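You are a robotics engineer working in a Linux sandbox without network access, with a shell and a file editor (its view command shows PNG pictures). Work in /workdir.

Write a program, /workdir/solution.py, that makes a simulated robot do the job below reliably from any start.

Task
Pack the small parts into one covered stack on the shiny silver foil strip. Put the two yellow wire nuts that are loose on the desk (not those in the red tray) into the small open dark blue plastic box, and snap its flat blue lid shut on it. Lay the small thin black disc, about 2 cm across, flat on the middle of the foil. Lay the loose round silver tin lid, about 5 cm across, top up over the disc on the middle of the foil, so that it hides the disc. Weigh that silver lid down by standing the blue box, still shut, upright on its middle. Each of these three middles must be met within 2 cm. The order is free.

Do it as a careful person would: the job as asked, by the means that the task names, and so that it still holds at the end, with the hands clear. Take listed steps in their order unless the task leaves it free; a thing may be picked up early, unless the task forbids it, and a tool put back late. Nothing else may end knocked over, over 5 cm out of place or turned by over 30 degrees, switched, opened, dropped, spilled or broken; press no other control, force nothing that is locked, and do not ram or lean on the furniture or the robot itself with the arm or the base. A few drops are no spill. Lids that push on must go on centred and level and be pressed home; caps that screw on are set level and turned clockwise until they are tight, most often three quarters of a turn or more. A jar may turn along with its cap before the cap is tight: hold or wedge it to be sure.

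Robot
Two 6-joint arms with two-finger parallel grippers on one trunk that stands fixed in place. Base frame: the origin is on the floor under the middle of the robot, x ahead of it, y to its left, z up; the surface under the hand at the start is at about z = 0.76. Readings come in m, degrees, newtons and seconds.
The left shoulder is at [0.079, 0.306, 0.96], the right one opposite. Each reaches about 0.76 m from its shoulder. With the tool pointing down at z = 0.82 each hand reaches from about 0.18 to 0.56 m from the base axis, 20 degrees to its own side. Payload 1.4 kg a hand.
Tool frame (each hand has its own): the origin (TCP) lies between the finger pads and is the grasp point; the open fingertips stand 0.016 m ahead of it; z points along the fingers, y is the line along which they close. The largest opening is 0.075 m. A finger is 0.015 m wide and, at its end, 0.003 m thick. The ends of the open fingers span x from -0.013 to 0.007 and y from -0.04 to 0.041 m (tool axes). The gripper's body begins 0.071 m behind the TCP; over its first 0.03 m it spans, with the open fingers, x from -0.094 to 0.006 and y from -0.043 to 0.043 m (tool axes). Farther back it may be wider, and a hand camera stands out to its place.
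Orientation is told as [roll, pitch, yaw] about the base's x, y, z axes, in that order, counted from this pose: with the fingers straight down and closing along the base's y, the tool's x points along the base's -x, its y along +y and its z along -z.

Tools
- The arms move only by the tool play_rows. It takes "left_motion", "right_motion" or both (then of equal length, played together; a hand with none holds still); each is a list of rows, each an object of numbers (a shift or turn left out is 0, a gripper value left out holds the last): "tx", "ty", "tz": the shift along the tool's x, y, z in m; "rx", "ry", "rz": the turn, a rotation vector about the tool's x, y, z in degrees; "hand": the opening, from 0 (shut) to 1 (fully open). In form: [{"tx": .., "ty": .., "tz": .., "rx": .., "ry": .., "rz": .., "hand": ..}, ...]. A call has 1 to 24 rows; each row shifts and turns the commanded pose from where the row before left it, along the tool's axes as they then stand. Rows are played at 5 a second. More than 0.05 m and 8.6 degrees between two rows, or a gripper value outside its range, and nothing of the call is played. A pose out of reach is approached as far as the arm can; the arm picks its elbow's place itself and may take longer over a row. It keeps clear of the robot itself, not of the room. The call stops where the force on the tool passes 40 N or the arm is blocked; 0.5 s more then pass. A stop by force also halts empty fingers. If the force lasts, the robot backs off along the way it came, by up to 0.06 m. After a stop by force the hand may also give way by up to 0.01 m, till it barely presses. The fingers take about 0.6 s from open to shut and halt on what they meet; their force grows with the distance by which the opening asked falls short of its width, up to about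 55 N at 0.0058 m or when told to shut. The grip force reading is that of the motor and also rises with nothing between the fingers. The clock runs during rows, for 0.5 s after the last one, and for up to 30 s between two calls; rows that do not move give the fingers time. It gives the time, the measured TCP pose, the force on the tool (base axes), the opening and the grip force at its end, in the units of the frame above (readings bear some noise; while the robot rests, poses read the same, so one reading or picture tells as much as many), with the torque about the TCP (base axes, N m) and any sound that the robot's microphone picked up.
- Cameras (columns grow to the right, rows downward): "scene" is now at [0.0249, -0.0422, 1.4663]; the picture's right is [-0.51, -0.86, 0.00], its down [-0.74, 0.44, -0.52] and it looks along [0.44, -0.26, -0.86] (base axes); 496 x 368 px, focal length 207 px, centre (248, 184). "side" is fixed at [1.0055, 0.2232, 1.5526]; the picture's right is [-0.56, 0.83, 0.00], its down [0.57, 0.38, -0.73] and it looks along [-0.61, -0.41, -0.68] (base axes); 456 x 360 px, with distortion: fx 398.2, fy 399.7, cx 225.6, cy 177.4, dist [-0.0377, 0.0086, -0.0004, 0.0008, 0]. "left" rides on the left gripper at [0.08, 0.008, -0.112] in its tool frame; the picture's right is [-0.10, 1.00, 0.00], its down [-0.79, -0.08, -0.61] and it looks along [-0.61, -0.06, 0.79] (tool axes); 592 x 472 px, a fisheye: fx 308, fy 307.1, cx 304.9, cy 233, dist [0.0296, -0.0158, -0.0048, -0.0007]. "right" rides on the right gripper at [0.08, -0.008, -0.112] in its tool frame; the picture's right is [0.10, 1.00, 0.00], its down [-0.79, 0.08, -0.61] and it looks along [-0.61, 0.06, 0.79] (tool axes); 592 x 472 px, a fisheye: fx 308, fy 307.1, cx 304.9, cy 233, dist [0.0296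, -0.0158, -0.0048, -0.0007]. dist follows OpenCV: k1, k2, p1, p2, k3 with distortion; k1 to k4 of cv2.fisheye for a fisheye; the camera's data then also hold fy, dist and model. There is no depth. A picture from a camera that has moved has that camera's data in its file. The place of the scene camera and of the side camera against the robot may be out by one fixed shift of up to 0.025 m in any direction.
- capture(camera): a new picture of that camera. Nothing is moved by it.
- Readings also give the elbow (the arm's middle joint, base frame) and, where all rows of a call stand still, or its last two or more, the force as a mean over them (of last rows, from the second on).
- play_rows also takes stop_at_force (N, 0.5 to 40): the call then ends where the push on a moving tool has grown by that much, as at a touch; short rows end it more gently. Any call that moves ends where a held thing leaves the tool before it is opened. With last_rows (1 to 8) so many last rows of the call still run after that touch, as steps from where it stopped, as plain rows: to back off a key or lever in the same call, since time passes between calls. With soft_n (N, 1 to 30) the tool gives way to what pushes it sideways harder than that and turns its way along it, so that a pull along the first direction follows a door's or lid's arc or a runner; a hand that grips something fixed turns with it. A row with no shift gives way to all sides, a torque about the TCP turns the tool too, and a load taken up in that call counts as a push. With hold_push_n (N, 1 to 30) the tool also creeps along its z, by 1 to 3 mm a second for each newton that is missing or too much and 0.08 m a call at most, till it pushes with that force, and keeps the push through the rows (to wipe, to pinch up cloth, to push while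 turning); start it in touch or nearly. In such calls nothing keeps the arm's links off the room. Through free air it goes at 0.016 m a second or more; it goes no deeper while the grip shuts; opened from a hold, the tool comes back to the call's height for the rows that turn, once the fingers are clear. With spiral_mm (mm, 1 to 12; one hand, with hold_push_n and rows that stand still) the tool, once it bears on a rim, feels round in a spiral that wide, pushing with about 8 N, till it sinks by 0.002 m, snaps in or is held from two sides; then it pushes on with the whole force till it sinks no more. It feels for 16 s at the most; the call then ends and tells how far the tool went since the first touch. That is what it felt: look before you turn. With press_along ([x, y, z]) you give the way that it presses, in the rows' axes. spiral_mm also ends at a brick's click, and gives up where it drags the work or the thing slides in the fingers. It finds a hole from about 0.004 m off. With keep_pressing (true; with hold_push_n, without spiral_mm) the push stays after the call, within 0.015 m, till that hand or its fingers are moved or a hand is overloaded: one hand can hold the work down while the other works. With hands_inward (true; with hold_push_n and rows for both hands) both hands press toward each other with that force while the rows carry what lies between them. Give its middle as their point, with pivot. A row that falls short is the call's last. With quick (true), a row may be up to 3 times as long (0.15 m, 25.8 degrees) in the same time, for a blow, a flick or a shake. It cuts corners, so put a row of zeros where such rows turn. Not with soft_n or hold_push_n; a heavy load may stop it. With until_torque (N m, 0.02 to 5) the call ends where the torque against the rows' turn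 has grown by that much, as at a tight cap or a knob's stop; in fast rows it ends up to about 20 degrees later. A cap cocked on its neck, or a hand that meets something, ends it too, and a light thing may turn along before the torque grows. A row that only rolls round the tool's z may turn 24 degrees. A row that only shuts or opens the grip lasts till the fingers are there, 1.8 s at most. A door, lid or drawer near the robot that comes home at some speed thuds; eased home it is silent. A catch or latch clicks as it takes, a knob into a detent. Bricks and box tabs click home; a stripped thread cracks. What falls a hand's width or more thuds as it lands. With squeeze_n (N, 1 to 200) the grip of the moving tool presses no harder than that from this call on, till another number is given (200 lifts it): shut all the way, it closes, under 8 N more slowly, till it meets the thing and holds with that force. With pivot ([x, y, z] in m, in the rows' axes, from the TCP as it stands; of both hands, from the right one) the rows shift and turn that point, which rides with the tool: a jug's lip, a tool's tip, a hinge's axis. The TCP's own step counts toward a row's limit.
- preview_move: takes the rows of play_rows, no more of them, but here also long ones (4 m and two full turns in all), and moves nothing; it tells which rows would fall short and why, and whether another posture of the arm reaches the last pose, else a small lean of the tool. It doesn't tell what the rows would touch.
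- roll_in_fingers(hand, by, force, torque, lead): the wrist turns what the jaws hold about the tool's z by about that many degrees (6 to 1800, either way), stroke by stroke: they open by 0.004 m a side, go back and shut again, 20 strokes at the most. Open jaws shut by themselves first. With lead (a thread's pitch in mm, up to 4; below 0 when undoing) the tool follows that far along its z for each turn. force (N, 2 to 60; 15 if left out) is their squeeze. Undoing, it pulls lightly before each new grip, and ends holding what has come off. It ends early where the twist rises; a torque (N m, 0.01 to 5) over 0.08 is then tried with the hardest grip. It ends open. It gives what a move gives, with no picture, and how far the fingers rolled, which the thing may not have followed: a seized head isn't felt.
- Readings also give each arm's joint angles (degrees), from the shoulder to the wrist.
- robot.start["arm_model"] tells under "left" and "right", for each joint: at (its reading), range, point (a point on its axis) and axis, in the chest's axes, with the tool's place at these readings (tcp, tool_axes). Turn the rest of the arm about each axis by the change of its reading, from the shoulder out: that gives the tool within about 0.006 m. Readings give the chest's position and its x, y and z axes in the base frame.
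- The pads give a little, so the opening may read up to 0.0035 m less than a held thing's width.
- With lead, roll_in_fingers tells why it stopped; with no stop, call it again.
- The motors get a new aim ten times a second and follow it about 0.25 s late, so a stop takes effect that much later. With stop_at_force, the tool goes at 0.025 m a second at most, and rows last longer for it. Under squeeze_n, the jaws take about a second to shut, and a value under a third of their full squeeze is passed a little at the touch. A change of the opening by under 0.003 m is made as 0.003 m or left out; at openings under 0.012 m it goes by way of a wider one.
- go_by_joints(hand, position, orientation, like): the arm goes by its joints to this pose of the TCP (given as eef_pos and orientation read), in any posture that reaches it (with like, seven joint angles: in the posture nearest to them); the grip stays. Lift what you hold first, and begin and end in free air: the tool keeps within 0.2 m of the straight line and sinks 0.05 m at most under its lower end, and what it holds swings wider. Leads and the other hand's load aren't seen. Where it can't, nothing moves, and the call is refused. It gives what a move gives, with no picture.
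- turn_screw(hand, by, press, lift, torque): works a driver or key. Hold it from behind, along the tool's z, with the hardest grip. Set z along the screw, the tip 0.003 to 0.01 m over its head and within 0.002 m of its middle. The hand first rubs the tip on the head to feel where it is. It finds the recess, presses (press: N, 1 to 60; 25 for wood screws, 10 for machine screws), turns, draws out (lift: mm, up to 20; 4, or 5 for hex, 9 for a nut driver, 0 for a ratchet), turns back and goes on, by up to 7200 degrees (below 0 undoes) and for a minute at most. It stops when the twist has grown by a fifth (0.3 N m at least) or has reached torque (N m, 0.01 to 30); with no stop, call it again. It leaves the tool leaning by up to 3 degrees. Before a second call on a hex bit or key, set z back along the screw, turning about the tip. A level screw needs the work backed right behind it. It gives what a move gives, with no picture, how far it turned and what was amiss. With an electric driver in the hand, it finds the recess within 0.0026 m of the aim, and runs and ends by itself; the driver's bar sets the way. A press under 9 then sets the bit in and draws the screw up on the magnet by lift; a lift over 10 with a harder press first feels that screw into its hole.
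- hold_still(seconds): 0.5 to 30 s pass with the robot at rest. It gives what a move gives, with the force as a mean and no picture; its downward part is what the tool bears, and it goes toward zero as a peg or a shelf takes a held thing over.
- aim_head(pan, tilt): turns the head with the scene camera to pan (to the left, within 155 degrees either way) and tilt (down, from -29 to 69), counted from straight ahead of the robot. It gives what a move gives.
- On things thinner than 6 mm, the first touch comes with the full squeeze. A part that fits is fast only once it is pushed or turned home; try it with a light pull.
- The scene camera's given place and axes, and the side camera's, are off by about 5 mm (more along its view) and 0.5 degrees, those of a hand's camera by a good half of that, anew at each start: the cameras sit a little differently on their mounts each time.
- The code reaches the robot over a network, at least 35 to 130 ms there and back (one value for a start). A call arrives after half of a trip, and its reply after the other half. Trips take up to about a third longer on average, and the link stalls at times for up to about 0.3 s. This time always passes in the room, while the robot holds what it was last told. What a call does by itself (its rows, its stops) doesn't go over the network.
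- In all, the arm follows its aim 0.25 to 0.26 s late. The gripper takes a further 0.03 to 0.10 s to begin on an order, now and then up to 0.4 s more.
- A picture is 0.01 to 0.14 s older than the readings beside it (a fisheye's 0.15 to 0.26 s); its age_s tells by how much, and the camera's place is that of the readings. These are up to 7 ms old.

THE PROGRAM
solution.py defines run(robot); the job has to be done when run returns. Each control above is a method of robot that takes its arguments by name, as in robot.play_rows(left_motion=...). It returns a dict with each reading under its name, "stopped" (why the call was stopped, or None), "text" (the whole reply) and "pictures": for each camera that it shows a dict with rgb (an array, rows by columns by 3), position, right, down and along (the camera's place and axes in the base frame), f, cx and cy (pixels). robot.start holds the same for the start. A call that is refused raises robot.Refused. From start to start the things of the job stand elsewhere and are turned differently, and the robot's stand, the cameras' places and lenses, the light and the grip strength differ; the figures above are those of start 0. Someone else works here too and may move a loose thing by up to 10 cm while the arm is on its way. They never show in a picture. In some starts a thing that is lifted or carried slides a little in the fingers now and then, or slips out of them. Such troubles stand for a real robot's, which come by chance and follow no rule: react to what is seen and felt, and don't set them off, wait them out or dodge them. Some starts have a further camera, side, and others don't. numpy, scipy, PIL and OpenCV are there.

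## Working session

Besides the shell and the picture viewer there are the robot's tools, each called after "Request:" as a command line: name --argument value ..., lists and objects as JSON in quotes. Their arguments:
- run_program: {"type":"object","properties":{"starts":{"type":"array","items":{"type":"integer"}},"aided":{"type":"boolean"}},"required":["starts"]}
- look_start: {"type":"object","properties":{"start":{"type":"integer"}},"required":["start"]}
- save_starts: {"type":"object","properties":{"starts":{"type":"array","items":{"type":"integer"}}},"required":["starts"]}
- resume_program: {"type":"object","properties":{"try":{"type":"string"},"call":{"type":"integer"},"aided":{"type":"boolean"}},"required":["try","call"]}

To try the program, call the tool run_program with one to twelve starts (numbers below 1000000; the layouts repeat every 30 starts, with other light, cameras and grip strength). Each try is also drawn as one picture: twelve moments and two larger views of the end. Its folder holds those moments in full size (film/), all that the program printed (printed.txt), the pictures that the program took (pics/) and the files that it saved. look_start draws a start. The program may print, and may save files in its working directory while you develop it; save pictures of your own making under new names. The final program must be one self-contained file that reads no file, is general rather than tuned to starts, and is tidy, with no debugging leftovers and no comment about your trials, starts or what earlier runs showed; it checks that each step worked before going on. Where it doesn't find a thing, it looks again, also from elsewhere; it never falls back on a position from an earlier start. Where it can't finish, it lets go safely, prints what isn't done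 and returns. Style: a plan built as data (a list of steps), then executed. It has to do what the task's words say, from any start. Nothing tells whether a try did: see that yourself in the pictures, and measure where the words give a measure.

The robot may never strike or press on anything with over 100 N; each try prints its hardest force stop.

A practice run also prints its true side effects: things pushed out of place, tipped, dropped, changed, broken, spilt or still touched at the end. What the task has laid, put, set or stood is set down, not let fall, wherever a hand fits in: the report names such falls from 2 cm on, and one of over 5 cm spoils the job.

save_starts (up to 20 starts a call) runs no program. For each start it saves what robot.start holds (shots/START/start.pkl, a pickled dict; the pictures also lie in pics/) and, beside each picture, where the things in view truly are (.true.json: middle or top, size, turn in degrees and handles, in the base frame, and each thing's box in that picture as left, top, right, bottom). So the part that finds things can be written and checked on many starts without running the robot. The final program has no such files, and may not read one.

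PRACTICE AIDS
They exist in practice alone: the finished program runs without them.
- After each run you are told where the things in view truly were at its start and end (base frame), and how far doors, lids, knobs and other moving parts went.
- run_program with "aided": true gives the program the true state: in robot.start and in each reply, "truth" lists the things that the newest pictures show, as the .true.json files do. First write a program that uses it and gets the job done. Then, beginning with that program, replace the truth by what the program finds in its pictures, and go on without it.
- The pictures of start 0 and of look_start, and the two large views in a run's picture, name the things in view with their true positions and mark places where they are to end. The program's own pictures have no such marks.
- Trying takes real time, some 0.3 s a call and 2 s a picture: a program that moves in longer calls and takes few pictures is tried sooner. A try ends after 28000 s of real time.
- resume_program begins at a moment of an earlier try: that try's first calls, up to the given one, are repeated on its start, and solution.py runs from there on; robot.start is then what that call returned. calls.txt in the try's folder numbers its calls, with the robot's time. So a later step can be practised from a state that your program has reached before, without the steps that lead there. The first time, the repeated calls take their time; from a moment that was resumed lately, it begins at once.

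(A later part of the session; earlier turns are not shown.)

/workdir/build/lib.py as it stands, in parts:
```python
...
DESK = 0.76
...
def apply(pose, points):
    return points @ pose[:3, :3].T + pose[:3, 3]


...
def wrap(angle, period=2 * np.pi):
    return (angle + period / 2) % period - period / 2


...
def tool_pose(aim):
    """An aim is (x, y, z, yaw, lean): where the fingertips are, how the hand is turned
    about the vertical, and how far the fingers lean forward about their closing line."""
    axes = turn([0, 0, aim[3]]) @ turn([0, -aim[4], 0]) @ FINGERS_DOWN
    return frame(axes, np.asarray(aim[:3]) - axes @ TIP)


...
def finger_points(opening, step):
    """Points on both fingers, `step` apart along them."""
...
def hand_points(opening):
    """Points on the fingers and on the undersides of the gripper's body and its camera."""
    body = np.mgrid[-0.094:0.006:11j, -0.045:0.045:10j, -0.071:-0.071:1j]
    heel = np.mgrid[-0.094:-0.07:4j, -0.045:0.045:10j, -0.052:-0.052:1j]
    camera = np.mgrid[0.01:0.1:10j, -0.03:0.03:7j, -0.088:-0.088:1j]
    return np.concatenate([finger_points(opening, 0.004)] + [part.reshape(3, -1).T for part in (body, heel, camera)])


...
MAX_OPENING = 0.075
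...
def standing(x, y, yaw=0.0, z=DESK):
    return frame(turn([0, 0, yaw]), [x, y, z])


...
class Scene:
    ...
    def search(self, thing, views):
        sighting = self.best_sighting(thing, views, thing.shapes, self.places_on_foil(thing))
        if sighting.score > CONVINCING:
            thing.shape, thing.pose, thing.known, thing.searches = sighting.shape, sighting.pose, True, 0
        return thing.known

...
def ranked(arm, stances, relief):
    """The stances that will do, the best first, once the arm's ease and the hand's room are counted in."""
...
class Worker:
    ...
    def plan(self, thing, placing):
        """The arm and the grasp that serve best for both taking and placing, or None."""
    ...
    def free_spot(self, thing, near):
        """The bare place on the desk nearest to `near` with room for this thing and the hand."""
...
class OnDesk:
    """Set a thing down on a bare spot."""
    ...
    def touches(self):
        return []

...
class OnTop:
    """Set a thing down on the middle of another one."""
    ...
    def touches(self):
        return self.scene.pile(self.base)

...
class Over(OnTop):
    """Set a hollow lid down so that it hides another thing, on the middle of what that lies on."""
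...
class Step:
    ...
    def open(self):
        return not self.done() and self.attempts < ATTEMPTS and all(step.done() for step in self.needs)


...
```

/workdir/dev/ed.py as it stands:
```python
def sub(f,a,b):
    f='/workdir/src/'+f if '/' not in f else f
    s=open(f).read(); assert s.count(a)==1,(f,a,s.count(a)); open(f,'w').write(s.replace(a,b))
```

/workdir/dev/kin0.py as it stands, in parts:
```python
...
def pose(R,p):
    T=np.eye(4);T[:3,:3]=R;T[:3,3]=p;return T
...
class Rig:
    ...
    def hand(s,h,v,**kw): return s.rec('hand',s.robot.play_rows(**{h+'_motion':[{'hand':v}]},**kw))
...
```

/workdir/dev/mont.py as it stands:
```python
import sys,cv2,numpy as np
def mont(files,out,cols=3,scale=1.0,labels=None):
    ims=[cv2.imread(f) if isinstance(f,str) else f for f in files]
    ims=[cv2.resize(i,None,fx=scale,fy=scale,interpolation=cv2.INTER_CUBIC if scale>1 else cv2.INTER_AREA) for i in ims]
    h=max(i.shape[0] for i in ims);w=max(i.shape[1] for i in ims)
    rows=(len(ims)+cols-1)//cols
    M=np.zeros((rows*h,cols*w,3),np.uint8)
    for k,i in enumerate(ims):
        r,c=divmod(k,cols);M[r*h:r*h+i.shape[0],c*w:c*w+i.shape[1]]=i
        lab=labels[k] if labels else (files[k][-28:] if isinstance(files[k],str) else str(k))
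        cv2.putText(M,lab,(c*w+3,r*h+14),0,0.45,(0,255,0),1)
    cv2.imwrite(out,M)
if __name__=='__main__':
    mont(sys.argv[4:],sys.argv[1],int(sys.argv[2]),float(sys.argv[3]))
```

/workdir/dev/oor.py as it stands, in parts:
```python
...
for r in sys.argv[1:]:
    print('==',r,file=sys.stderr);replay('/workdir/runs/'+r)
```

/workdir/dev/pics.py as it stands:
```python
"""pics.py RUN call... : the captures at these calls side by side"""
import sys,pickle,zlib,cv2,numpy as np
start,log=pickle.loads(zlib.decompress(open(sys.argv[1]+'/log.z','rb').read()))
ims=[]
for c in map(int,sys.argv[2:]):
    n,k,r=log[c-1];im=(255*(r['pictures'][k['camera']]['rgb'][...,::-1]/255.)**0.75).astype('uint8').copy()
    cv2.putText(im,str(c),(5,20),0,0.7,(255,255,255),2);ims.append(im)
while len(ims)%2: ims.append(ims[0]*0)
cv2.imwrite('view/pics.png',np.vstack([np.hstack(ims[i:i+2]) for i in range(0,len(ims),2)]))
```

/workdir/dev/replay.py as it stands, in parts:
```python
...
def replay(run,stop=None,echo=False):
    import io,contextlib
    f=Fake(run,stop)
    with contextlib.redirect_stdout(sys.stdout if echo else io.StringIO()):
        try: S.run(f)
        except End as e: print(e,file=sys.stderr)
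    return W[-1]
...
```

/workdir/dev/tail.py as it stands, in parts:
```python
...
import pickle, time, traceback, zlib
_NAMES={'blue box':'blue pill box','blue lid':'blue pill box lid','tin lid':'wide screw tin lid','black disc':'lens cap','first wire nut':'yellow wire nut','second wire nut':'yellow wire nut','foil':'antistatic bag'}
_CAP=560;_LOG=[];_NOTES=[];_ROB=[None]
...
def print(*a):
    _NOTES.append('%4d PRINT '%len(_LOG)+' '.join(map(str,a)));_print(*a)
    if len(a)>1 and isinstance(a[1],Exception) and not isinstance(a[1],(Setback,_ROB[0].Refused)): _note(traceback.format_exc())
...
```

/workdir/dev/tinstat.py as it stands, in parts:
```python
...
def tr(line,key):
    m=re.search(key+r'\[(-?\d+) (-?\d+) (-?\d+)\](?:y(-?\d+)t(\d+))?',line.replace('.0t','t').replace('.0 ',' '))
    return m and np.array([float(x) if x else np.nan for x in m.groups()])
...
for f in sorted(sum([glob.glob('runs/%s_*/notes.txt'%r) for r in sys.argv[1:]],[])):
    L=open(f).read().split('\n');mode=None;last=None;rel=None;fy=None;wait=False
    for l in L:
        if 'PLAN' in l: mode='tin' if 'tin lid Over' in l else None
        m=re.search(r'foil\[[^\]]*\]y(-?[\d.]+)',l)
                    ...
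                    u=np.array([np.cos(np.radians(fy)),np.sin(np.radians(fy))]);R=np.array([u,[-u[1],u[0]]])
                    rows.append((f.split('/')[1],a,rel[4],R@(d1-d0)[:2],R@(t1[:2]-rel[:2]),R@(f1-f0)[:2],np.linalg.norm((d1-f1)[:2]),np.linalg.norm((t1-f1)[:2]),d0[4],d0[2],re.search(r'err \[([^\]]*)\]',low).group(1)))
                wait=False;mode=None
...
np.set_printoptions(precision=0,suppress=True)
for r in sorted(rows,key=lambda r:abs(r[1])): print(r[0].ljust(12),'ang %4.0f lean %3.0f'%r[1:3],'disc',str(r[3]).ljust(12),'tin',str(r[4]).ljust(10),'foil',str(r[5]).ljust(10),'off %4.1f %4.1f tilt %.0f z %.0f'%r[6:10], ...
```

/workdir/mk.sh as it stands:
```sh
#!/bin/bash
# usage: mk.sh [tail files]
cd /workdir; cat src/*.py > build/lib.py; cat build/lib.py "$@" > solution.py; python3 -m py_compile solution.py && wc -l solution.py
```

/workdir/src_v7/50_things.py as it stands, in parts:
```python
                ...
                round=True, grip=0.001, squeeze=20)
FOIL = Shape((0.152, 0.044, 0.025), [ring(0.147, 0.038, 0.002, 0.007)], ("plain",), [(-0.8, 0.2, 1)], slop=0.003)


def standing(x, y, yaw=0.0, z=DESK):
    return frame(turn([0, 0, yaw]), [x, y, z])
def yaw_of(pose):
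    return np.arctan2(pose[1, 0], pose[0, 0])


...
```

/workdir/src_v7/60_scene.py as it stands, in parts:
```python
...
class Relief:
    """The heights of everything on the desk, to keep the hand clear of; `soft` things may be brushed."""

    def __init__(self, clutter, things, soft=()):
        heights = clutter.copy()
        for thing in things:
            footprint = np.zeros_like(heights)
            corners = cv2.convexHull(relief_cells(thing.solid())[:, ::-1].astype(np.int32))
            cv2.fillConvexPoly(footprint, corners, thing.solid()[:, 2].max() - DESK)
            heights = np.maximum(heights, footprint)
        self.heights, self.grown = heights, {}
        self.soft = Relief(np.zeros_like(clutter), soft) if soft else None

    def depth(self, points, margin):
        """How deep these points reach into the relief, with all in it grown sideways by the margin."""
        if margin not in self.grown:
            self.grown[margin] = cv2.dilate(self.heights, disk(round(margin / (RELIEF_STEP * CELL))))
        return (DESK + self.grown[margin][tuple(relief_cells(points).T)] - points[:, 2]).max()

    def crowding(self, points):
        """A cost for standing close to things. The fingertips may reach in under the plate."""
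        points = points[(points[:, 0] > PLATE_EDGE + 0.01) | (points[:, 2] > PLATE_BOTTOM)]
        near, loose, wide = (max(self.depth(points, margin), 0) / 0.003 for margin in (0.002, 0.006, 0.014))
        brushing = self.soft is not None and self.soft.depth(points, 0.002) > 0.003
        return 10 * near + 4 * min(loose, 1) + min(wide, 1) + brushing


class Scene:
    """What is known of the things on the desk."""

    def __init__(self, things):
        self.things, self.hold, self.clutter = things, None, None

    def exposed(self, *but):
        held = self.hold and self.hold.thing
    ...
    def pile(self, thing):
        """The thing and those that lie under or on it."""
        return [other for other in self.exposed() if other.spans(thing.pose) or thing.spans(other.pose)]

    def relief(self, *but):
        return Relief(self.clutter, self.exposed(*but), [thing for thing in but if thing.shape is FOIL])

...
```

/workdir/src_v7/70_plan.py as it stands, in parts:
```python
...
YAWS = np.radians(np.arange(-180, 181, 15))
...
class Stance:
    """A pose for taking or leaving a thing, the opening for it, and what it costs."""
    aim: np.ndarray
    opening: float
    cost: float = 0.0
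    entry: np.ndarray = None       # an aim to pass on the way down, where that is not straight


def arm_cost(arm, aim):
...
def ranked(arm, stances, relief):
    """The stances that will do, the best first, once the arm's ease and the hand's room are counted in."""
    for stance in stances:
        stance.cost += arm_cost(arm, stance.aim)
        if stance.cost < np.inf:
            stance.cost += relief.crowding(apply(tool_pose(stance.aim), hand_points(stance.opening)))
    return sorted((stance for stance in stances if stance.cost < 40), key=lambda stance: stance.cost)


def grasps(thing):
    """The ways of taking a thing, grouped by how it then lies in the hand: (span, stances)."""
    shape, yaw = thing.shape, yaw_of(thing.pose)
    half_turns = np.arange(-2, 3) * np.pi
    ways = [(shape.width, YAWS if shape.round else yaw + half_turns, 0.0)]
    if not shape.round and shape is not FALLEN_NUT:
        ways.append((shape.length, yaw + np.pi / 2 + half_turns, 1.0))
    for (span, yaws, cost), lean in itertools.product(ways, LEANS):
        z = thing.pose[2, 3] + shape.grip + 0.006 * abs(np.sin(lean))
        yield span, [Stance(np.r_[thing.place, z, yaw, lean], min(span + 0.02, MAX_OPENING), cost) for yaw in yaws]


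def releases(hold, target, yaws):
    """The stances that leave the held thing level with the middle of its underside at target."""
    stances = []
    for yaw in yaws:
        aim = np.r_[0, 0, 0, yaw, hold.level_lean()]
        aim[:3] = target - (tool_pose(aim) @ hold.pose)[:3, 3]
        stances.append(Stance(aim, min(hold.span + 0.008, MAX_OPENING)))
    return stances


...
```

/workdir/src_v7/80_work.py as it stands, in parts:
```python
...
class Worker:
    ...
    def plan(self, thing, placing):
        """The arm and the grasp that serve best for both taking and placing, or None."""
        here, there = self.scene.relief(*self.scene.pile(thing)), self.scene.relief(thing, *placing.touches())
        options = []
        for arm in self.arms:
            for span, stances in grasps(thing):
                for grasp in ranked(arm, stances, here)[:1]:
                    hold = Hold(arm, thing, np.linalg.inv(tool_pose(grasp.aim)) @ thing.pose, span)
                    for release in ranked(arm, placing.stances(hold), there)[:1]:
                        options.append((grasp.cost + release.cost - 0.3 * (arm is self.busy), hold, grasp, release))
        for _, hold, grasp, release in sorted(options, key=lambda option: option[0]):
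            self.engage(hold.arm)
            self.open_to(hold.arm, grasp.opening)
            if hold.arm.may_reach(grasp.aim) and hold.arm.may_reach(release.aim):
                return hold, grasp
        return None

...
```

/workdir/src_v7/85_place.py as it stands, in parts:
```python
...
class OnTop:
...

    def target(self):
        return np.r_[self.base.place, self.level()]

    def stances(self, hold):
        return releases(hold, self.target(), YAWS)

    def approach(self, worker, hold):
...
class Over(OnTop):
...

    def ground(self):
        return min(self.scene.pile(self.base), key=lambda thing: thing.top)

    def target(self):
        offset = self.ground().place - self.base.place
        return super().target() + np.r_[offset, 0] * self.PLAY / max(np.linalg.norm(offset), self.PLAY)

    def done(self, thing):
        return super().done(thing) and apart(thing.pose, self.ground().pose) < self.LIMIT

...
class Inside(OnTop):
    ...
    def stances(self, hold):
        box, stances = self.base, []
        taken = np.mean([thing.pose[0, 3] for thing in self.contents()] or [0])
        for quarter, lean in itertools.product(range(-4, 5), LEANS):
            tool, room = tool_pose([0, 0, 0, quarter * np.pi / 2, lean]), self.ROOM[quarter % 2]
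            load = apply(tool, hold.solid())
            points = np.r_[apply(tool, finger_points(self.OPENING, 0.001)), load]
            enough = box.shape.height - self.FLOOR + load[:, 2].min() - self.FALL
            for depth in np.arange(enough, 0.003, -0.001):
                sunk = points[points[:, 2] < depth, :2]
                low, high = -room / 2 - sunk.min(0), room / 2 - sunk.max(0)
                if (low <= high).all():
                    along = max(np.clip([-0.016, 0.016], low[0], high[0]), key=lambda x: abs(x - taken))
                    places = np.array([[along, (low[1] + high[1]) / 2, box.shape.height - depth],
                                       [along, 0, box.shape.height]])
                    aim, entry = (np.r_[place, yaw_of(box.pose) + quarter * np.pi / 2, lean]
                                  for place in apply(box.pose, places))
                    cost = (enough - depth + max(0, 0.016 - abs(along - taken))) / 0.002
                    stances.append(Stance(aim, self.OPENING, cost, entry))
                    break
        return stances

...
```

```bash
cd /workdir; sed -i "s/if 'PLAN' in l: mode=/if ' VAR ' in l: var=float(l.split()[-1])\n        if 'PLAN' in l: mode=/; s/fy=None;wait=False/fy=None;wait=False;var=0/; s/rows.append((f.split('\/')\[1\],/rows.append((f.split('\/')[1]+' %d %s'%(var*1000,l.split()[0]),/" dev/tinstat.py; sed -i "s/key=lambda r:abs(r\[1\])/key=lambda r:(r[0].split()[1],round(abs(r[1])\/20))/; s/ljust(12),'ang/ljust(19),'ang/" dev/tinstat.py; python3 dev/tinstat.py 033 | cut -c4-125; python3 dev/pics.py runs/033_start29 269 281;  cp view/pics.png view/a.png;  grep look runs/033_start29/notes.txt | awk '{print $1}' | tr '\n' ' '
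```

```text
_start13 0 652   ang  -38 lean  -0 disc [0. 0.]      tin [-5. -5.]  foil [-1. -2.]  off 82.8 83.2 tilt 1 z 763 1.0 0.5 0.4
_start13 0 735   ang  -38 lean   0 disc [0. 0.]      tin [-7. -6.]  foil [0. 0.]    off 88.6 88.6 tilt 0 z 763 -0.6 0.2 1.
_start13 0 820   ang  -38 lean  -0 disc [0. 0.]      tin [-6. -4.]  foil [-1. -1.]  off 93.5 93.9 tilt 0 z 763 -0.8 0.4 1.
_start0 0 118    ang   55 lean  -0 disc [-4.  1.]    tin [ 2. -2.]  foil [1. 4.]    off  5.4  3.2 tilt 4 z 765 -0.2 -1.6 0
_start0 0 167    ang   55 lean  -0 disc [0. 0.]      tin [ 1. -1.]  foil [-1. -1.]  off  1.4  4.0 tilt 3 z 765 0.2 0.7 0.9
_start0 0 283    ang   55 lean  -0 disc [3. 5.]      tin [ 1. -5.]  foil [3. 4.]    off  3.2  7.6 tilt 4 z 765 0.4 2.7 2.6
_start13 0 129   ang   55 lean   0 disc [7. 7.]      tin [-7.  2.]  foil [0. 1.]    off 10.0  5.0 tilt 3 z 765 -0.4 -0.8 1
_start13 0 270   ang  -62 lean  -0 disc [0. 0.]      tin [-10.  -9.] foil [0. 0.]    off  5.8 221.0 tilt 7 z 766 0.1 -1.3 
_start13 0 338   ang   55 lean  -0 disc [-3. -9.]    tin [-6. -3.]  foil [-1. -2.]  off  3.2  5.4 tilt 7 z 766 0.4 1.5 0.8
_start17 0 117   ang   55 lean  -0 disc [-3. -3.]    tin [-3. -1.]  foil [-2. -2.]  off  2.0  3.0 tilt 3 z 765 -0.4 -0.9 0
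_start17 0 165   ang   55 lean   0 disc [-13.  -2.]  tin [-7. -1.]  foil [-4. -3.]  off 10.0  2.8 tilt 3 z 765 -0.3 0.2 1.
_start17 0 346   ang   55 lean   0 disc [-8.  5.]    tin [-3.  3.]  foil [0. 0.]    off  9.2  2.0 tilt 1 z 766 0.9 0.8 0.1
_start17 0 468   ang   55 lean  -0 disc [ 2. -1.]    tin [ 2. -1.]  foil [1. 0.]    off  9.2  5.0 tilt 12 z 765 1.4 0.3 1.
_start17 0 610   ang   55 lean  -0 disc [ 1. -9.]    tin [ 5. -8.]  foil [1. 2.]    off 20.1 14.2 tilt 5 z 765 0.6 1.0 0.4
_start24 0 121   ang   55 lean  -0 disc [-1.  1.]    tin [ 6. -4.]  foil [0. 0.]    off  4.5  3.6 tilt 4 z 765 0.4 -0.8 0.
_start24 0 221   ang   55 lean  -0 disc [-6. -3.]    tin [ 7. -9.]  foil [-3. -2.]  off 10.6  6.0 tilt 0 z 765 -0.1 0.2 1.
_start24 0 331   ang   54 lean  -0 disc [0. 0.]      tin [11. -6.]  foil [0. 0.]    off  3.6  5.1 tilt 4 z 765 0.5 1.5 0.0
_start24 0 418   ang   55 lean  -0 disc [-1. -4.]    tin [  8. -10.] foil [-2. -4.]  off 11.4  7.6 tilt 1 z 765 1.2 1.1 -0
_start24 0 591   ang   55 lean  -0 disc [-10. -12.]  tin [ 5. -5.]  foil [-4. -5.]  off  8.0  2.0 tilt 3 z 765 0.5 -0.1 0.
_start24 0 725   ang   55 lean  -0 disc [-11.  -4.]  tin [ 9. -4.]  foil [-3. -3.]  off  6.7  4.0 tilt 4 z 765 1.3 1.3 0.7
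_start25 0 119   ang   55 lean -12 disc [0. 0.]      tin [-3.  3.]  foil [0. 0.]    off  3.2  2.8 tilt 3 z 765 -0.6 -0.2 0
_start25 0 210   ang   55 lean  -0 disc [0. 0.]      tin [-3.  1.]  foil [0. 0.]    off  4.5  2.0 tilt 3 z 765 1.0 -1.1 0.
_start25 0 298   ang   55 lean  -0 disc [3. 2.]      tin [-3.  5.]  foil [1. 4.]    off 10.3  5.4 tilt 6 z 765 -0.4 -0.9 0
_start25 0 390   ang   56 lean  -0 disc [1. 0.]      tin [-4.  2.]  foil [-0.  1.]  off  8.6  5.4 tilt 3 z 764 -1.1 0.6 1.
_start25 0 478   ang   55 lean   0 disc [-0.  1.]    tin [-1.  2.]  foil [0. 1.]    off  7.6  8.1 tilt 3 z 764 -0.5 1.8 0.
_start25 0 568   ang   55 lean  -0 disc [-3. -1.]    tin [-3.  1.]  foil [-0.  1.]  off  7.6  5.7 tilt 2 z 764 -0.6 1.3 1.
_start29 0 115   ang   55 lean   0 disc [0. 0.]      tin [-1.  2.]  foil [0. 0.]    off  1.4  2.2 tilt 4 z 765 -0.6 -0.4 1
_start29 0 234   ang   55 lean  -0 disc [-1. -1.]    tin [2. 2.]    foil [0. 0.]    off  7.0  2.8 tilt 0 z 765 0.4 2.0 0.7
_start29 0 322   ang   55 lean   0 disc [-6. -2.]    tin [-1.  1.]  foil [-1.  0.]  off 14.2  5.4 tilt 2 z 765 1.1 -0.1 1.
_start29 0 484   ang   55 lean   0 disc [-2. 14.]    tin [-25. -30.] foil [2. 5.]    off 20.4 46.0 tilt 2 z 765 -0.5 -0.8 
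_start13 3 694   ang  -38 lean  -0 disc [0. 0.]      tin [-6. -5.]  foil [-1. -2.]  off 85.9 85.5 tilt 0 z 763 0.1 -0.0 -0
_start13 3 778   ang  -38 lean   0 disc [0. 0.]      tin [-6. -7.]  foil [-2. -1.]  off 92.2 91.8 tilt 0 z 763 -0.1 0.2 0.
_start0 3 211    ang   55 lean  -0 disc [ 0. -1.]    tin [ 0. -4.]  foil [-1.  1.]  off  8.9  6.7 tilt 5 z 764 -0.0 0.5 0.
_start13 3 178   ang   55 lean   0 disc [2. 2.]      tin [-7. -1.]  foil [0. 0.]    off 13.2 10.4 tilt 4 z 764 -0.2 1.4 1.
_start13 3 395   ang   55 lean  -0 disc [-0. -8.]    tin [ -8. -10.] foil [0. 0.]    off 16.1 12.5 tilt 5 z 764 -0.6 0.8 -
_start17 3 248   ang   55 lean   0 disc [0. 0.]      tin [-1.  2.]  foil [0. 0.]    off  1.0  3.2 tilt 3 z 765 -0.4 0.6 0.
_start17 3 401   ang   55 lean  -0 disc [-1. -3.]    tin [-0.  1.]  foil [-1.  1.]  off  7.2  3.0 tilt 4 z 765 -0.2 1.0 0.
_start17 3 536   ang   55 lean  -0 disc [ 9. 11.]    tin [0. 5.]    foil [1. 3.]    off 12.0  4.1 tilt 1 z 765 -0.2 -0.9 1
_start24 3 177   ang   55 lean   0 disc [-3. -0.]    tin [ 8. -6.]  foil [0. 0.]    off 10.0  1.4 tilt 4 z 765 0.4 0.0 0.2
_start24 3 287   ang   55 lean  -0 disc [0. 0.]      tin [ 9. -6.]  foil [0. 0.]    off  3.6  4.0 tilt 4 z 765 0.4 0.5 -0.
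_start24 3 375   ang   55 lean  -0 disc [-1. -0.]    tin [10. -5.]  foil [-0.  1.]  off  3.6  4.1 tilt 4 z 765 -0.1 0.8 -1
_start24 3 512   ang   55 lean   0 disc [-1. -0.]    tin [12. -4.]  foil [0. 0.]    off  2.2  5.1 tilt 3 z 765 -0.0 0.7 0.
_start24 3 657   ang   55 lean  -0 disc [-7. -1.]    tin [8. 1.]    foil [0. 0.]    off 12.6  5.0 tilt 5 z 764 -0.1 0.5 -1
_start24 3 801   ang   55 lean  -1 disc [ 1. -2.]    tin [14. -1.]  foil [-1.  1.]  off  7.6  4.1 tilt 3 z 764 0.8 0.7 0.3
_start25 3 165   ang   55 lean   0 disc [0. 0.]      tin [-4.  3.]  foil [0. 0.]    off  4.0  3.6 tilt 4 z 765 -1.1 -0.4 0
_start25 3 254   ang   55 lean   0 disc [0. 0.]      tin [-5.  2.]  foil [0. 0.]    off  6.0  2.2 tilt 5 z 765 0.1 -0.0 0.
_start25 3 346   ang   55 lean  -0 disc [ 0. -1.]    tin [-3.  2.]  foil [-0.  1.]  off  9.8  7.2 tilt 2 z 764 -0.2 0.8 1.
_start25 3 433   ang   55 lean   0 disc [-1.  2.]    tin [-3.  1.]  foil [0. 0.]    off  9.2  7.1 tilt 6 z 765 -0.2 1.8 0.
_start25 3 522   ang   54 lean  -0 disc [-1. -0.]    tin [-1.  0.]  foil [-0.  1.]  off  8.2  6.4 tilt 3 z 764 -0.2 1.0 0.
_start25 3 637   ang   54 lean   0 disc [0. 0.]      tin [-6.  1.]  foil [0. 0.]    off  4.5  5.1 tilt 4 z 765 -0.5 -0.3 1
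_start29 3 169   ang   55 lean   0 disc [ 3. -0.]    tin [1. 3.]    foil [0. 0.]    off 12.0  7.1 tilt 2 z 765 0.3 0.4 0.6
_start29 3 283   ang   55 lean   0 disc [-3.  0.]    tin [1. 1.]    foil [0. 0.]    off  8.5  1.0 tilt 8 z 765 1.5 0.8 -0.
_start29 3 404   ang   55 lean  -0 disc [ 1. -2.]    tin [3. 1.]    foil [ 1. -1.]  off  3.6  2.0 tilt 2 z 765 0.8 0.6 -0.
_start13 3 306   ang  -77 lean  -0 disc [0. 0.]      tin [-4. -6.]  foil [0. 0.]    off  5.8 168.2 tilt 7 z 766 -0.0 1.1 1
76 84 93 99 107 115 121 136 141 144 147 153 161 169 175 190 196 204 212 218 226 234 240 255 261 269 283 300 306 314 322 328 343 346 350 353 356 362 371 379 385 396 404 410 425 430 433 436 442 451 459 466 474 484 490 493 496 499 503 506 509 517 520 532 535 538 Traceback (most recent call last):
  File "/workdir/dev/pics.py", line 6, in <module>
    n,k,r=log[c-1];im=(255*(r['pictures'][k['camera']]['rgb'][...,::-1]/255.)**0.75).astype('uint8').copy()
                            ~^^^^^^^^^^^^
KeyError: 'pictures'
```

```bash
cd /workdir; cat > dev/discstat.py <<'EOF'
import re,glob,sys,numpy as np
exec(open('dev/tinstat.py').read().split('rows=[]')[0])
rows=[]
for f in sorted(sum([glob.glob('runs/%s_*/notes.txt'%r) for r in sys.argv[1:]],[])):
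    L=open(f).read().split('\n');mode=None;last=None;rel=None;fy=None;wait=False;var=0;first=1
    for l in L:
        if ' VAR ' in l: var=l.split('VAR')[1]
        if 'PLAN' in l: mode='d' if 'black disc OnTop' in l else None
        m=re.search(r'foil\[[^\]]*\]y(-?[\d.]+)',l)
        if m and 'mine' in l: fy=float(m.group(1))
        if 'release [' in l and mode: rel=np.array([float(x) for x in re.findall(r'-?\d+',l.split('release')[1])[:5]])
        if mode and re.search(r'grip 0\.0(3|2[5-9]) ',l): wait=True
        if ' truth ' in l:
            if wait:
                d1,f0,f1=tr(l,'cap'),tr(last,'bag'),tr(l,'bag')
                if all(x is not None for x in (d1,f0,f1)):
                    a=(rel[3]+90-fy+90)%180-90
                    u=np.array([np.cos(np.radians(fy)),np.sin(np.radians(fy))]);R=np.array([u,[-u[1],u[0]]])
                    rows.append((f.split('/')[1]+' '+str(var),a,rel[3],rel[4],R@(f1-f0)[:2],R@(d1-f1)[:2],d1[4],d1[2],first,fy));first=0
                wait=False;mode=None
            last=l
np.set_printoptions(precision=0,suppress=True)
for r in sorted(rows,key=lambda r:abs(r[1])): print(r[0].ljust(14),'ang %4.0f yaw %4.0f lean %3.0f'%r[1:4],'foil',str(r[4]).ljust(10),'off',str(r[5]).ljust(10),'tilt %.0f z %.0f first %d fy %.0f'%r[6:])
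EOF
python3 dev/discstat.py 021 022 023 025 026 032 033
```

```text
033_start17  0.0 ang    4 yaw  -30 lean  -0 foil [ 1. -2.]  off [-9. -6.]  tilt 5 z 765 first 0 fy 56
033_start13  0.0 ang   10 yaw  -30 lean  -0 foil [ 1. -2.]  off [0. 1.]    tilt 3 z 765 first 1 fy 50
033_start17  0.003 ang   22 yaw  -15 lean  -0 foil [ 2. -2.]  off [1. 1.]    tilt 3 z 765 first 0 fy 52
032_start57 0  ang   28 yaw   30 lean  -0 foil [ 1. -2.]  off [3. 2.]    tilt 4 z 765 first 1 fy 92
023_start27 0  ang   28 yaw   30 lean  -0 foil [ 1. -0.]  off [ 2. -1.]  tilt 4 z 765 first 1 fy 92
033_start29  0.0 ang   30 yaw  -15 lean   0 foil [ 1. -1.]  off [-8.  8.]  tilt 2 z 765 first 0 fy 46
025_start40 0  ang  -32 yaw  -30 lean  -0 foil [ 2. -2.]  off [-1.  1.]  tilt 3 z 765 first 1 fy 92
026_start52 0  ang  -32 yaw  -30 lean   0 foil [ 1. -2.]  off [1. 1.]    tilt 3 z 765 first 1 fy 92
022_start22 0  ang  -32 yaw  -30 lean   0 foil [-1.  0.]  off [ 2. -1.]  tilt 4 z 765 first 1 fy 92
022_start10 0  ang  -32 yaw  -30 lean  -0 foil [ 2. -3.]  off [-2.  2.]  tilt 3 z 765 first 1 fy 92
026_start53 0  ang   42 yaw   45 lean  -0 foil [-0. -3.]  off [2. 3.]    tilt 4 z 765 first 1 fy 93
022_start23 0  ang   42 yaw   45 lean  -0 foil [-0. -2.]  off [3. 1.]    tilt 4 z 765 first 1 fy 93
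021_start12 0  ang   43 yaw   45 lean   0 foil [ 1. -0.]  off [ 5. -0.]  tilt 4 z 765 first 1 fy 92
023_start33 0  ang   43 yaw   45 lean  -0 foil [ 1. -2.]  off [4. 2.]    tilt 4 z 765 first 1 fy 92
025_start42 0  ang   43 yaw   45 lean   0 foil [ 1. -2.]  off [3. 1.]    tilt 4 z 765 first 1 fy 92
033_start25  0.0 ang   43 yaw   45 lean  -0 foil [ 1. -3.]  off [1. 3.]    tilt 3 z 765 first 1 fy 92
021_start14 0  ang   43 yaw   45 lean   0 foil [ 2. -3.]  off [2. 3.]    tilt 3 z 765 first 1 fy 92
025_start44 0  ang   43 yaw   45 lean   0 foil [ 1. -3.]  off [1. 4.]    tilt 3 z 765 first 1 fy 92
032_start55 0  ang   43 yaw   45 lean  -0 foil [ 1. -3.]  off [3. 3.]    tilt 4 z 765 first 1 fy 92
022_start25 0  ang   43 yaw   45 lean  -0 foil [ 2. -2.]  off [ 3. -0.]  tilt 4 z 765 first 1 fy 92
022_start20 0  ang   44 yaw   45 lean  -0 foil [ 1. -2.]  off [4. 2.]    tilt 4 z 765 first 1 fy 91
032_start62 0  ang   44 yaw   45 lean  -0 foil [ 1. -2.]  off [4. 2.]    tilt 4 z 765 first 1 fy 91
023_start32 0  ang   44 yaw   45 lean   0 foil [-0. -3.]  off [2. 4.]    tilt 3 z 765 first 1 fy 91
033_start29  0.003 ang   44 yaw    0 lean  -0 foil [-0. -1.]  off [-4.  2.]  tilt 2 z 765 first 0 fy 46
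022_start24 0  ang   45 yaw   45 lean   0 foil [ 1. -2.]  off [3. 1.]    tilt 4 z 765 first 1 fy 90
026_start54 0  ang   45 yaw   45 lean   0 foil [ 0. -2.]  off [ 5. -1.]  tilt 4 z 765 first 1 fy 90
033_start24  0.0 ang   45 yaw   45 lean  -0 foil [ 0. -3.]  off [3. 3.]    tilt 4 z 765 first 1 fy 90
026_start50 0  ang  -46 yaw  -45 lean  -0 foil [ 2. -2.]  off [1. 1.]    tilt 4 z 765 first 1 fy 91
022_start16 0  ang  -47 yaw  -45 lean  -0 foil [-2.  0.]  off [3. 1.]    tilt 4 z 765 first 1 fy 92
025_start46 0  ang  -47 yaw  -45 lean   0 foil [ 1. -2.]  off [0. 1.]    tilt 3 z 765 first 1 fy 92
033_start17  0.003 ang   49 yaw    0 lean  -0 foil [ 2. -1.]  off [-1.  2.]  tilt 1 z 765 first 0 fy 41
033_start0  0.0 ang   50 yaw    0 lean   0 foil [1. 1.]    off [ 3. -3.]  tilt 4 z 765 first 0 fy 40
033_start24  0.003 ang   53 yaw   45 lean  -0 foil [ 0. -2.]  off [3. 2.]    tilt 4 z 765 first 0 fy 82
033_start24  0.0 ang   53 yaw   15 lean  -0 foil [0. 0.]    off [0. 3.]    tilt 3 z 765 first 0 fy 52
033_start13  0.0 ang   55 yaw   15 lean  -0 foil [-2. -3.]  off [-1.  6.]  tilt 7 z 766 first 0 fy 50
033_start29  0.0 ang   57 yaw   15 lean  -0 foil [ 1. -2.]  off [-4.  6.]  tilt 0 z 765 first 0 fy 48
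032_start59 0  ang   59 yaw   15 lean  -0 foil [ 1. -2.]  off [-1.  4.]  tilt 3 z 765 first 1 fy 46
033_start17  0.0 ang   59 yaw   15 lean  -0 foil [ 2. -2.]  off [-1.  2.]  tilt 3 z 765 first 1 fy 46
023_start30 0  ang   59 yaw   15 lean  -0 foil [ 2. -1.]  off [0. 1.]    tilt 3 z 765 first 1 fy 46
032_start60 0  ang   59 yaw   15 lean  -0 foil [-1. -4.]  off [1. 2.]    tilt 4 z 765 first 1 fy 46
033_start0  0.0 ang   60 yaw   15 lean  -0 foil [ 1. -2.]  off [1. 1.]    tilt 4 z 765 first 1 fy 45
021_start15 0  ang  -60 yaw  -60 lean  -0 foil [-0. -2.]  off [0. 1.]    tilt 3 z 765 first 1 fy 90
025_start45 0  ang  -61 yaw  -60 lean  -0 foil [0. 0.]    off [-0. -1.]  tilt 3 z 765 first 1 fy 91
021_start19 0  ang  -61 yaw  -60 lean  -0 foil [-0. -2.]  off [ 1. -0.]  tilt 3 z 765 first 1 fy 91
026_start49 0  ang  -61 yaw  -60 lean  -0 foil [ 2. -5.]  off [1. 1.]    tilt 3 z 765 first 1 fy 91
025_start6 0   ang  -61 yaw  -60 lean  -0 foil [ 2. -3.]  off [-1.  1.]  tilt 3 z 765 first 1 fy 91
021_start21 0  ang  -62 yaw  -60 lean   0 foil [ 1. -1.]  off [0. 0.]    tilt 3 z 765 first 1 fy 92
026_start51 0  ang  -62 yaw  -60 lean  -0 foil [-1. -1.]  off [ 1. -1.]  tilt 3 z 765 first 1 fy 92
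022_start18 0  ang  -62 yaw  -60 lean  -0 foil [-1.  6.]  off [-0. -7.]  tilt 4 z 764 first 1 fy 92
026_start48 0  ang  -62 yaw  -60 lean  -0 foil [3. 1.]    off [-1. -6.]  tilt 4 z 764 first 1 fy 92
023_start31 0  ang  -63 yaw  -60 lean -12 foil [-0. -2.]  off [0. 2.]    tilt 3 z 765 first 1 fy 93
023_start26 0  ang  -63 yaw  -60 lean  -0 foil [-1.  1.]  off [1. 1.]    tilt 3 z 765 first 1 fy 93
032_start61 0  ang  -63 yaw  -60 lean -12 foil [-1.  1.]  off [-1. -1.]  tilt 3 z 765 first 1 fy 93
033_start24  0.0 ang   64 yaw   30 lean  -0 foil [-0. -1.]  off [ 1. -0.]  tilt 4 z 765 first 0 fy 56
033_start24  0.003 ang   67 yaw   45 lean  -0 foil [-2. -4.]  off [1. 3.]    tilt 3 z 765 first 0 fy 68
021_start13 0  ang   71 yaw   30 lean  -0 foil [ 1. -2.]  off [2. 2.]    tilt 4 z 765 first 1 fy 49
025_start43 0  ang   73 yaw   30 lean  -0 foil [ 1. -2.]  off [2. 3.]    tilt 3 z 765 first 1 fy 47
033_start13  0.0 ang  -73 yaw   60 lean  -0 foil [-2.  1.]  off [78. 25.]  tilt 1 z 763 first 0 fy 43
026_start47 0  ang   73 yaw   30 lean  -0 foil [ 1. -2.]  off [1. 3.]    tilt 3 z 765 first 1 fy 47
023_start29 0  ang   74 yaw   30 lean  -0 foil [ 1. -2.]  off [1. 2.]    tilt 4 z 765 first 1 fy 46
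021_start17 0  ang   74 yaw   30 lean   0 foil [ 2. -2.]  off [-1.  2.]  tilt 4 z 765 first 1 fy 46
033_start29  0.0 ang   74 yaw   30 lean   0 foil [2. 2.]    off [0. 1.]    tilt 4 z 765 first 1 fy 46
025_start41 0  ang   74 yaw   30 lean   0 foil [ 1. -2.]  off [1. 3.]    tilt 4 z 765 first 1 fy 46
033_start25  0.003 ang   76 yaw   45 lean   0 foil [ 1. -7.]  off [2. 4.]    tilt 4 z 765 first 0 fy 59
022_start18 0  ang  -78 yaw  -75 lean  -0 foil [ 3. -1.]  off [-0. -4.]  tilt 4 z 765 first 0 fy 93
032_start56 0  ang  -78 yaw  -75 lean  -0 foil [-1. -2.]  off [ 2. -0.]  tilt 4 z 765 first 1 fy 93
033_start17  0.0 ang   82 yaw   30 lean  -0 foil [-0. -5.]  off [-1. 11.]  tilt 12 z 765 first 0 fy 38
033_start17  0.0 ang  -87 yaw   45 lean  -0 foil [1. 0.]    off [-1. -1.]  tilt 1 z 766 first 0 fy 42
032_start58 0  ang   89 yaw   90 lean  12 foil [ 1. -2.]  off [ 1. -0.]  tilt 3 z 765 first 1 fy 91
023_start28 0  ang   89 yaw   90 lean  12 foil [ 1. -2.]  off [ 3. -0.]  tilt 4 z 765 first 1 fy 91
```

```bash
cd /workdir; cat > /tmp/e.py <<'EOF'
import sys; sys.path.insert(0,'/workdir/dev')
from ed import sub
sub('60_scene.py','''    """The heights of everything on the desk, to keep the hand clear of; `soft` things may be brushed."""

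    def __init__(self, clutter, things, soft=()):
''','''    """The heights of everything on the desk, to keep the hand clear of. The foil is kept apart
    from them where the fingers have to work on it."""

    def __init__(self, clutter, things, foil=None):
''')
sub('60_scene.py','''        self.heights, self.grown = heights, {}
        self.soft = Relief(np.zeros_like(clutter), soft) if soft else None
''','''        self.heights, self.grown, self.foil = heights, {}, foil
''')
sub('60_scene.py','''        brushing = self.soft is not None and self.soft.depth(points, 0.002) > 0.003
        return 10 * near + 4 * min(loose, 1) + min(wide, 1) + brushing
''','''        return 10 * near + 4 * min(loose, 1) + min(wide, 1)

    def snagging(self, tips):
        """A cost for fingertips that come near a long edge of the foil, where they can catch."""
        if self.foil is None:
            return 0.0
        _, across, height = np.abs(apply(np.linalg.inv(self.foil.pose), tips)).T
        gap = np.abs(across - FOIL_EDGE)[height < 0.015].min(initial=1)
        return 6 * np.clip(1.3 - gap / 0.004, 0, 1)
''')
sub('60_scene.py','''[thing for thing in but if thing.shape is FOIL])''','''next((thing for thing in but if thing.shape is FOIL), None))''')
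sub('50_things.py','''slop=0.003)
''','''slop=0.003)
FOIL_EDGE = 0.0195                             # from its middle line
OVER_FOIL = DESK + 0.004                       # fingertips any lower would pinch it against the desk
''')
sub('70_plan.py','''    """A pose for taking or leaving a thing, the opening for it, and what it costs."""
    aim: np.ndarray
    opening: float
    cost: float = 0.0
    entry: np.ndarray = None       # an aim to pass on the way down, where that is not straight
''','''    """A pose for taking or leaving a thing, the opening for it, and what it costs."""
    aim: np.ndarray
    opening: float
    cost: float = 0.0
    span: float = 0.0              # the opening with the thing between the fingers
    entry: np.ndarray = None       # an aim to pass on the way down, where that is not straight
''')
sub('70_plan.py','''            stance.cost += relief.crowding(apply(tool_pose(stance.aim), hand_points(stance.opening)))
''','''            tool = tool_pose(stance.aim)
            tips = [finger_points(opening, 1) for opening in np.linspace(stance.span, stance.opening, 3)]
            stance.cost += relief.crowding(apply(tool, hand_points(stance.opening)))
            stance.cost += relief.snagging(apply(tool, np.concatenate(tips)))
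''')
sub('70_plan.py','''    """The ways of taking a thing, grouped by how it then lies in the hand: (span, stances)."""
    shape, yaw = thing.shape, yaw_of(thing.pose)
''','''    """The ways of taking a thing, grouped by how it then lies in the hand."""
    shape, yaw, level = thing.shape, yaw_of(thing.pose), thing.pose[2, 3]
    height = max(level + shape.grip, OVER_FOIL if level > DESK + 0.0005 else DESK)
''')
sub('70_plan.py','''        z = thing.pose[2, 3] + shape.grip + 0.006 * abs(np.sin(lean))
        yield span, [Stance(np.r_[thing.place, z, yaw, lean], min(span + 0.02, MAX_OPENING), cost) for yaw in yaws]
''','''        z = height + 0.006 * abs(np.sin(lean))
        yield [Stance(np.r_[thing.place, z, yaw, lean], min(span + 0.02, MAX_OPENING), cost, span) for yaw in yaws]
''')
sub('70_plan.py','''min(hold.span + 0.008, MAX_OPENING)))''','''min(hold.span + 0.008, MAX_OPENING), span=hold.span))''')
sub('80_work.py','''            for span, stances in grasps(thing):''','''            for stances in grasps(thing):''')
sub('80_work.py','''@ thing.pose, span)''','''@ thing.pose, grasp.span)''')
sub('85_place.py','''Stance(aim, self.OPENING, cost, entry)''','''Stance(aim, self.OPENING, cost, hold.span, entry)''')
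sub('85_place.py','''    def target(self):
        return np.r_[self.base.place, self.level()]

    def stances(self, hold):
        return releases(hold, self.target(), YAWS)
''','''    def ground(self):
        return min(self.scene.pile(self.base), key=lambda thing: thing.top)

    def target(self):
        return np.r_[self.base.place, max(self.level(), OVER_FOIL)]

    def stances(self, hold):
        return releases(hold, self.target(), YAWS + wrap(yaw_of(self.ground().pose), YAWS[1] - YAWS[0]))
''')
sub('85_place.py','''    def ground(self):
        return min(self.scene.pile(self.base), key=lambda thing: thing.top)

    def target(self):
        offset''','''    def target(self):
        offset''')
EOF
python3 /tmp/e.py; grep -n "ground()\|def pile" -A1 src/*.py | head -30; ls dev; sed -n 1,40p dev/replay.py
```

```text
src/60_scene.py:108:    def pile(self, thing):
src/60_scene.py-109-        """The thing and those that lie under or on it."""
--
src/85_place.py:43:        return releases(hold, self.target(), YAWS + wrap(yaw_of(self.ground().pose), YAWS[1] - YAWS[0]))
src/85_place.py-44-
--
src/85_place.py:77:        offset = self.ground().place - self.base.place
src/85_place.py-78-        return super().target() + np.r_[offset, 0] * self.PLAY / max(np.linalg.norm(offset), self.PLAY)
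--
src/85_place.py:81:        return super().done(thing) and apart(thing.pose, self.ground().pose) < self.LIMIT
src/85_place.py-82-
a1.py
ba0.py
cachehold.py
cachesearch.py
cachev.py
cal1.py
cal2.py
cal3.py
cal4.py
cal5.py
cal6.py
calls.py
cam0.py
camerr.py
col.py
cycle.py
d1.py
d2.py
d3.py
det1.py
det2.py
det3.py
discstat.py
drop.py
drops.py
e1.py
e2.py
e3.py
e4.py
e5.py
e6.py
e7.py
ed.py
exp2.py
exp3.py
exp4.py
exp5.py
exp6.py
exp7.py
exp8.py
fing.py
fit0.py
fit1.py
free.pkl
holdfit.py
j1.py
j2.py
j3.py
j4.py
j5.py
j6.py
j7.py
j8.py
kin0.py
lay.py
mont.py
moves.py
n.sh
near.py
notes.sh
off.py
oor.py
pics.py
plate.py
plot.py
replay.py
rig1.py
sc1.py
show.py
slide.py
slides.py
sol018.py
src_v1
src_v2
src_v3
srch.py
stiff.py
sum.sh
survey_tail.py
tail.py
tinstat.py
v1.py
v2.py
"""Replay a recorded try offline with the present solution.py"""
import sys,pickle,zlib,numpy as np
sys.path.insert(0,'/workdir');sys.path.insert(0,'/workdir/dev')
import solution as S
from mont import mont
np.set_printoptions(precision=4,suppress=True,linewidth=200)
class Refused(Exception): pass
class End(BaseException): pass
class Fake:
    Refused=Refused
    def __init__(s,run,stop=None,echo=True):
        s.start,s.log=pickle.loads(zlib.decompress(open(run+'/log.z','rb').read()));s.i=0;s.echo=echo;s.stop=stop or len(s.log)
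    def __getattr__(s,n):
        def g(**k):
            if s.i>=s.stop: raise End('end of log')
            m,kk,out=s.log[s.i]
            if m!=n: raise End(f'diverged at {s.i}: {n} for {m}')
            s.i+=1
            if isinstance(out,tuple): raise Refused(out[1])
            return out
        return g
W=[];VIEWS=[];S._CAP=1e9
_i=S.Worker.__init__
def init(s,*a): _i(s,*a);W.append(s)
S.Worker.__init__=init
def replay(run,stop=None,echo=False):
    import io,contextlib
    f=Fake(run,stop)
    with contextlib.redirect_stdout(sys.stdout if echo else io.StringIO()):
        try: S.run(f)
        except End as e: print(e,file=sys.stderr)
    return W[-1]
def gam(rgb,g=0.7): return (255*(rgb[...,::-1]/255.)**g).astype('uint8')
if __name__=='__main__': replay(sys.argv[1],int(sys.argv[2]) if len(sys.argv)>2 else None,True)
```

```bash
cd /workdir; ./mk.sh dev/tail.py; cat > dev/plans.py <<'EOF'
import sys,time
from replay import *
for run in sys.argv[1:]:
    run='/workdir/runs/'+run
    stop=int([l for l in open(run+'/notes.txt') if ' stock ' in l][0].split()[0])
    w=replay(run,stop);T={t.name:t for t in w.scene.things}
    w.engage=lambda a:None;w.open_to=lambda a,o:None
    for a in w.arms: a.may_reach=lambda aim:True
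    disc,tin,foil=T['black disc'],T['tin lid'],T['foil']
    for n in ('first wire nut','second wire nut','blue lid'): T[n].cover=T['blue box']
    out=[]
    def show(th,pl):
        t=time.time();r=w.plan(th,pl)
        if not r: out.append('None');return
        h,g=r;rel=S.ranked(h.arm,pl.stances(h),w.scene.relief(th,*pl.touches()))[0]
        an=lambda s:np.degrees(S.wrap(s.aim[3]+np.pi/2-S.yaw_of(foil.pose),np.pi))
        out.append('%s %s g y%.0f l%.0f a%.0f c%.1f r y%.0f a%.0f c%.1f'%(th.name[-4:],h.arm.side[0],*np.degrees(g.aim[3:]),an(g),g.cost,np.degrees(rel.aim[3]),an(rel),rel.cost))
    show(disc,S.OnTop(w.scene,foil));disc.pose=S.standing(*foil.place,0,foil.top)
    show(tin,S.Over(w.scene,disc));tin.pose=disc.pose.copy()
    show(tin,S.OnDesk(w.free_spot(tin,S.MIDDLE)))
    print(run[-11:],np.round(foil.place,3),round(np.degrees(S.yaw_of(foil.pose))),' | '.join(out),flush=True)
EOF
cd dev; time python3 plans.py 032_start55 032_start57 032_start59 032_start60 032_start61 026_start48 026_start49 026_start50 025_start45 025_start46 2>&1 | grep -v "end of log"
```

```text
1890 solution.py
  70 PLAN black disc OnTop ('right', '[252 104 761][30 0]', 0.022, 0.2)
  70 PLAN tin lid Over ('right', '[221 -7 761][30 0]', 0.051, 1.2)
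  70 PLAN tin lid OnDesk ('right', '[236 -138 764][0 0]', 0.051, 0.2)
032_start55 [ 0.236 -0.138] 92 disc r g y30 l0 a28 c0.2 r y17 a15 c0.1 |  lid r g y30 l0 a28 c1.2 r y2 a-0 c0.2 |  lid r g y0 l0 a-2 c0.2 r y60 a58 c0.0
  70 PLAN black disc OnTop ('right', '[281 -90 761][0 0]', 0.022, 0.2)
  70 PLAN tin lid Over ('right', '[221 -57 761][30 0]', 0.051, 1.1)
  70 PLAN tin lid OnDesk ('right', '[235 -188 764][0 0]', 0.051, 0.2)
032_start57 [ 0.235 -0.188] 92 disc r g y0 l0 a-2 c0.2 r y17 a15 c0.1 |  lid r g y30 l0 a28 c1.1 r y2 a-0 c0.2 |  lid r g y0 l0 a-2 c0.2 r y45 a43 c0.0
  70 PLAN black disc OnTop ('right', '[325 -159 761][30 0]', 0.022, 0.0)
  70 PLAN tin lid Over ('right', '[291 -23 762][90 -12]', 0.051, 1.0)
  70 PLAN tin lid OnDesk ('right', '[211 -126 766][-45 -24]', 0.051, 3.1)
032_start59 [ 0.211 -0.126] 46 disc r g y30 l0 a74 c0.0 r y-29 a15 c0.4 |  lid r g y90 l-12 a-46 c1.0 r y46 a-90 c1.8 |  lid r g y-45 l-24 a-1 c3.1 r y135 a-1 c2.1
  70 PLAN black disc OnTop ('right', '[326 -78 761][30 0]', 0.022, 0.1)
  70 PLAN tin lid Over ('right', '[290 -21 762][45 -12]', 0.051, 0.8)
  70 PLAN tin lid OnDesk ('right', '[208 -123 766][45 -24]', 0.051, 2.6)
032_start60 [ 0.208 -0.123] 46 disc r g y30 l0 a74 c0.1 r y-29 a15 c1.4 |  lid r g y45 l-12 a89 c0.8 r y-44 a-0 c2.3 |  lid r g y45 l-24 a89 c2.6 r y-30 a14 c2.0
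  70 PLAN black disc OnTop ('left', '[190 215 761][0 0]', 0.022, 0.2)
  70 PLAN tin lid Over ('left', '[219 87 761][15 0]', 0.051, 1.4)
  70 PLAN tin lid OnDesk ('left', '[236 -41 764][0 0]', 0.051, 0.3)
032_start61 [ 0.236 -0.041] 92 disc l g y0 l0 a-2 c0.2 r y-13 a-15 c0.3 |  lid l g y15 l0 a13 c1.4 r y2 a-0 c0.4 |  lid l g y0 l0 a-2 c0.3 r y-45 a-47 c0.0
  70 PLAN black disc OnTop ('left', '[299 183 761][-30 0]', 0.022, 0.0)
  70 PLAN tin lid Over ('right', '[220 40 761][30 0]', 0.051, 1.2)
  70 PLAN tin lid OnDesk ('right', '[235 -89 764][0 0]', 0.051, 0.3)
026_start48 [ 0.235 -0.089] 92 disc l g y-30 l0 a-32 c0.0 r y-13 a-15 c0.3 |  lid r g y30 l0 a28 c1.2 r y2 a-0 c0.3 |  lid r g y0 l0 a-2 c0.3 r y135 a-47 c0.5
  70 PLAN black disc OnTop ('left', '[277 181 761][-30 0]', 0.022, 0.0)
  70 PLAN tin lid Over ('left', '[220 38 761][0 0]', 0.051, 1.3)
  70 PLAN tin lid OnDesk ('left', '[233 -92 764][0 0]', 0.051, 0.4)
026_start49 [ 0.233 -0.092] 91 disc l g y-30 l0 a-31 c0.0 r y-14 a-15 c0.3 |  lid l g y0 l0 a-1 c1.3 r y1 a-0 c0.4 |  lid l g y0 l0 a-1 c0.4 r y-45 a-46 c0.0
  70 PLAN black disc OnTop ('left', '[292 -66 761][-150 0]', 0.022, 1.5)
  70 PLAN tin lid Over ('right', '[220 -8 761][30 0]', 0.051, 1.2)
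  70 PLAN tin lid OnDesk ('left', '[234 -137 764][0 0]', 0.051, 0.4)
026_start50 [ 0.234 -0.137] 91 disc l g y-150 l0 a29 c1.5 r y-14 a-15 c0.3 |  lid r g y30 l0 a29 c1.2 r y1 a-0 c0.2 |  lid l g y0 l0 a-1 c0.4 r y-30 a-31 c0.1
  70 PLAN black disc OnTop ('left', '[237 240 761][-15 0]', 0.022, 0.0)
  70 PLAN tin lid Over ('left', '[221 86 761][0 0]', 0.051, 1.3)
  70 PLAN tin lid OnDesk ('left', '[233 -43 764][0 0]', 0.051, 0.4)
025_start45 [ 0.233 -0.043] 91 disc l g y-15 l0 a-16 c0.0 r y-14 a-15 c0.3 |  lid l g y0 l0 a-1 c1.3 r y1 a-0 c0.4 |  lid l g y0 l0 a-1 c0.4 r y-60 a-61 c0.0
  70 PLAN black disc OnTop ('left', '[312 152 761][-30 0]', 0.022, 0.0)
  70 PLAN tin lid Over ('right', '[221 -8 761][30 0]', 0.051, 1.2)
  70 PLAN tin lid OnDesk ('left', '[236 -138 764][0 0]', 0.051, 0.4)
025_start46 [ 0.236 -0.138] 92 disc l g y-30 l0 a-32 c0.0 r y-13 a-15 c0.3 |  lid r g y30 l0 a28 c1.2 r y2 a-0 c0.2 |  lid l g y0 l0 a-2 c0.4 r y-60 a-62 c0.1
real	3m59.209s
user	4m20.949s
sys	0m3.041s
```

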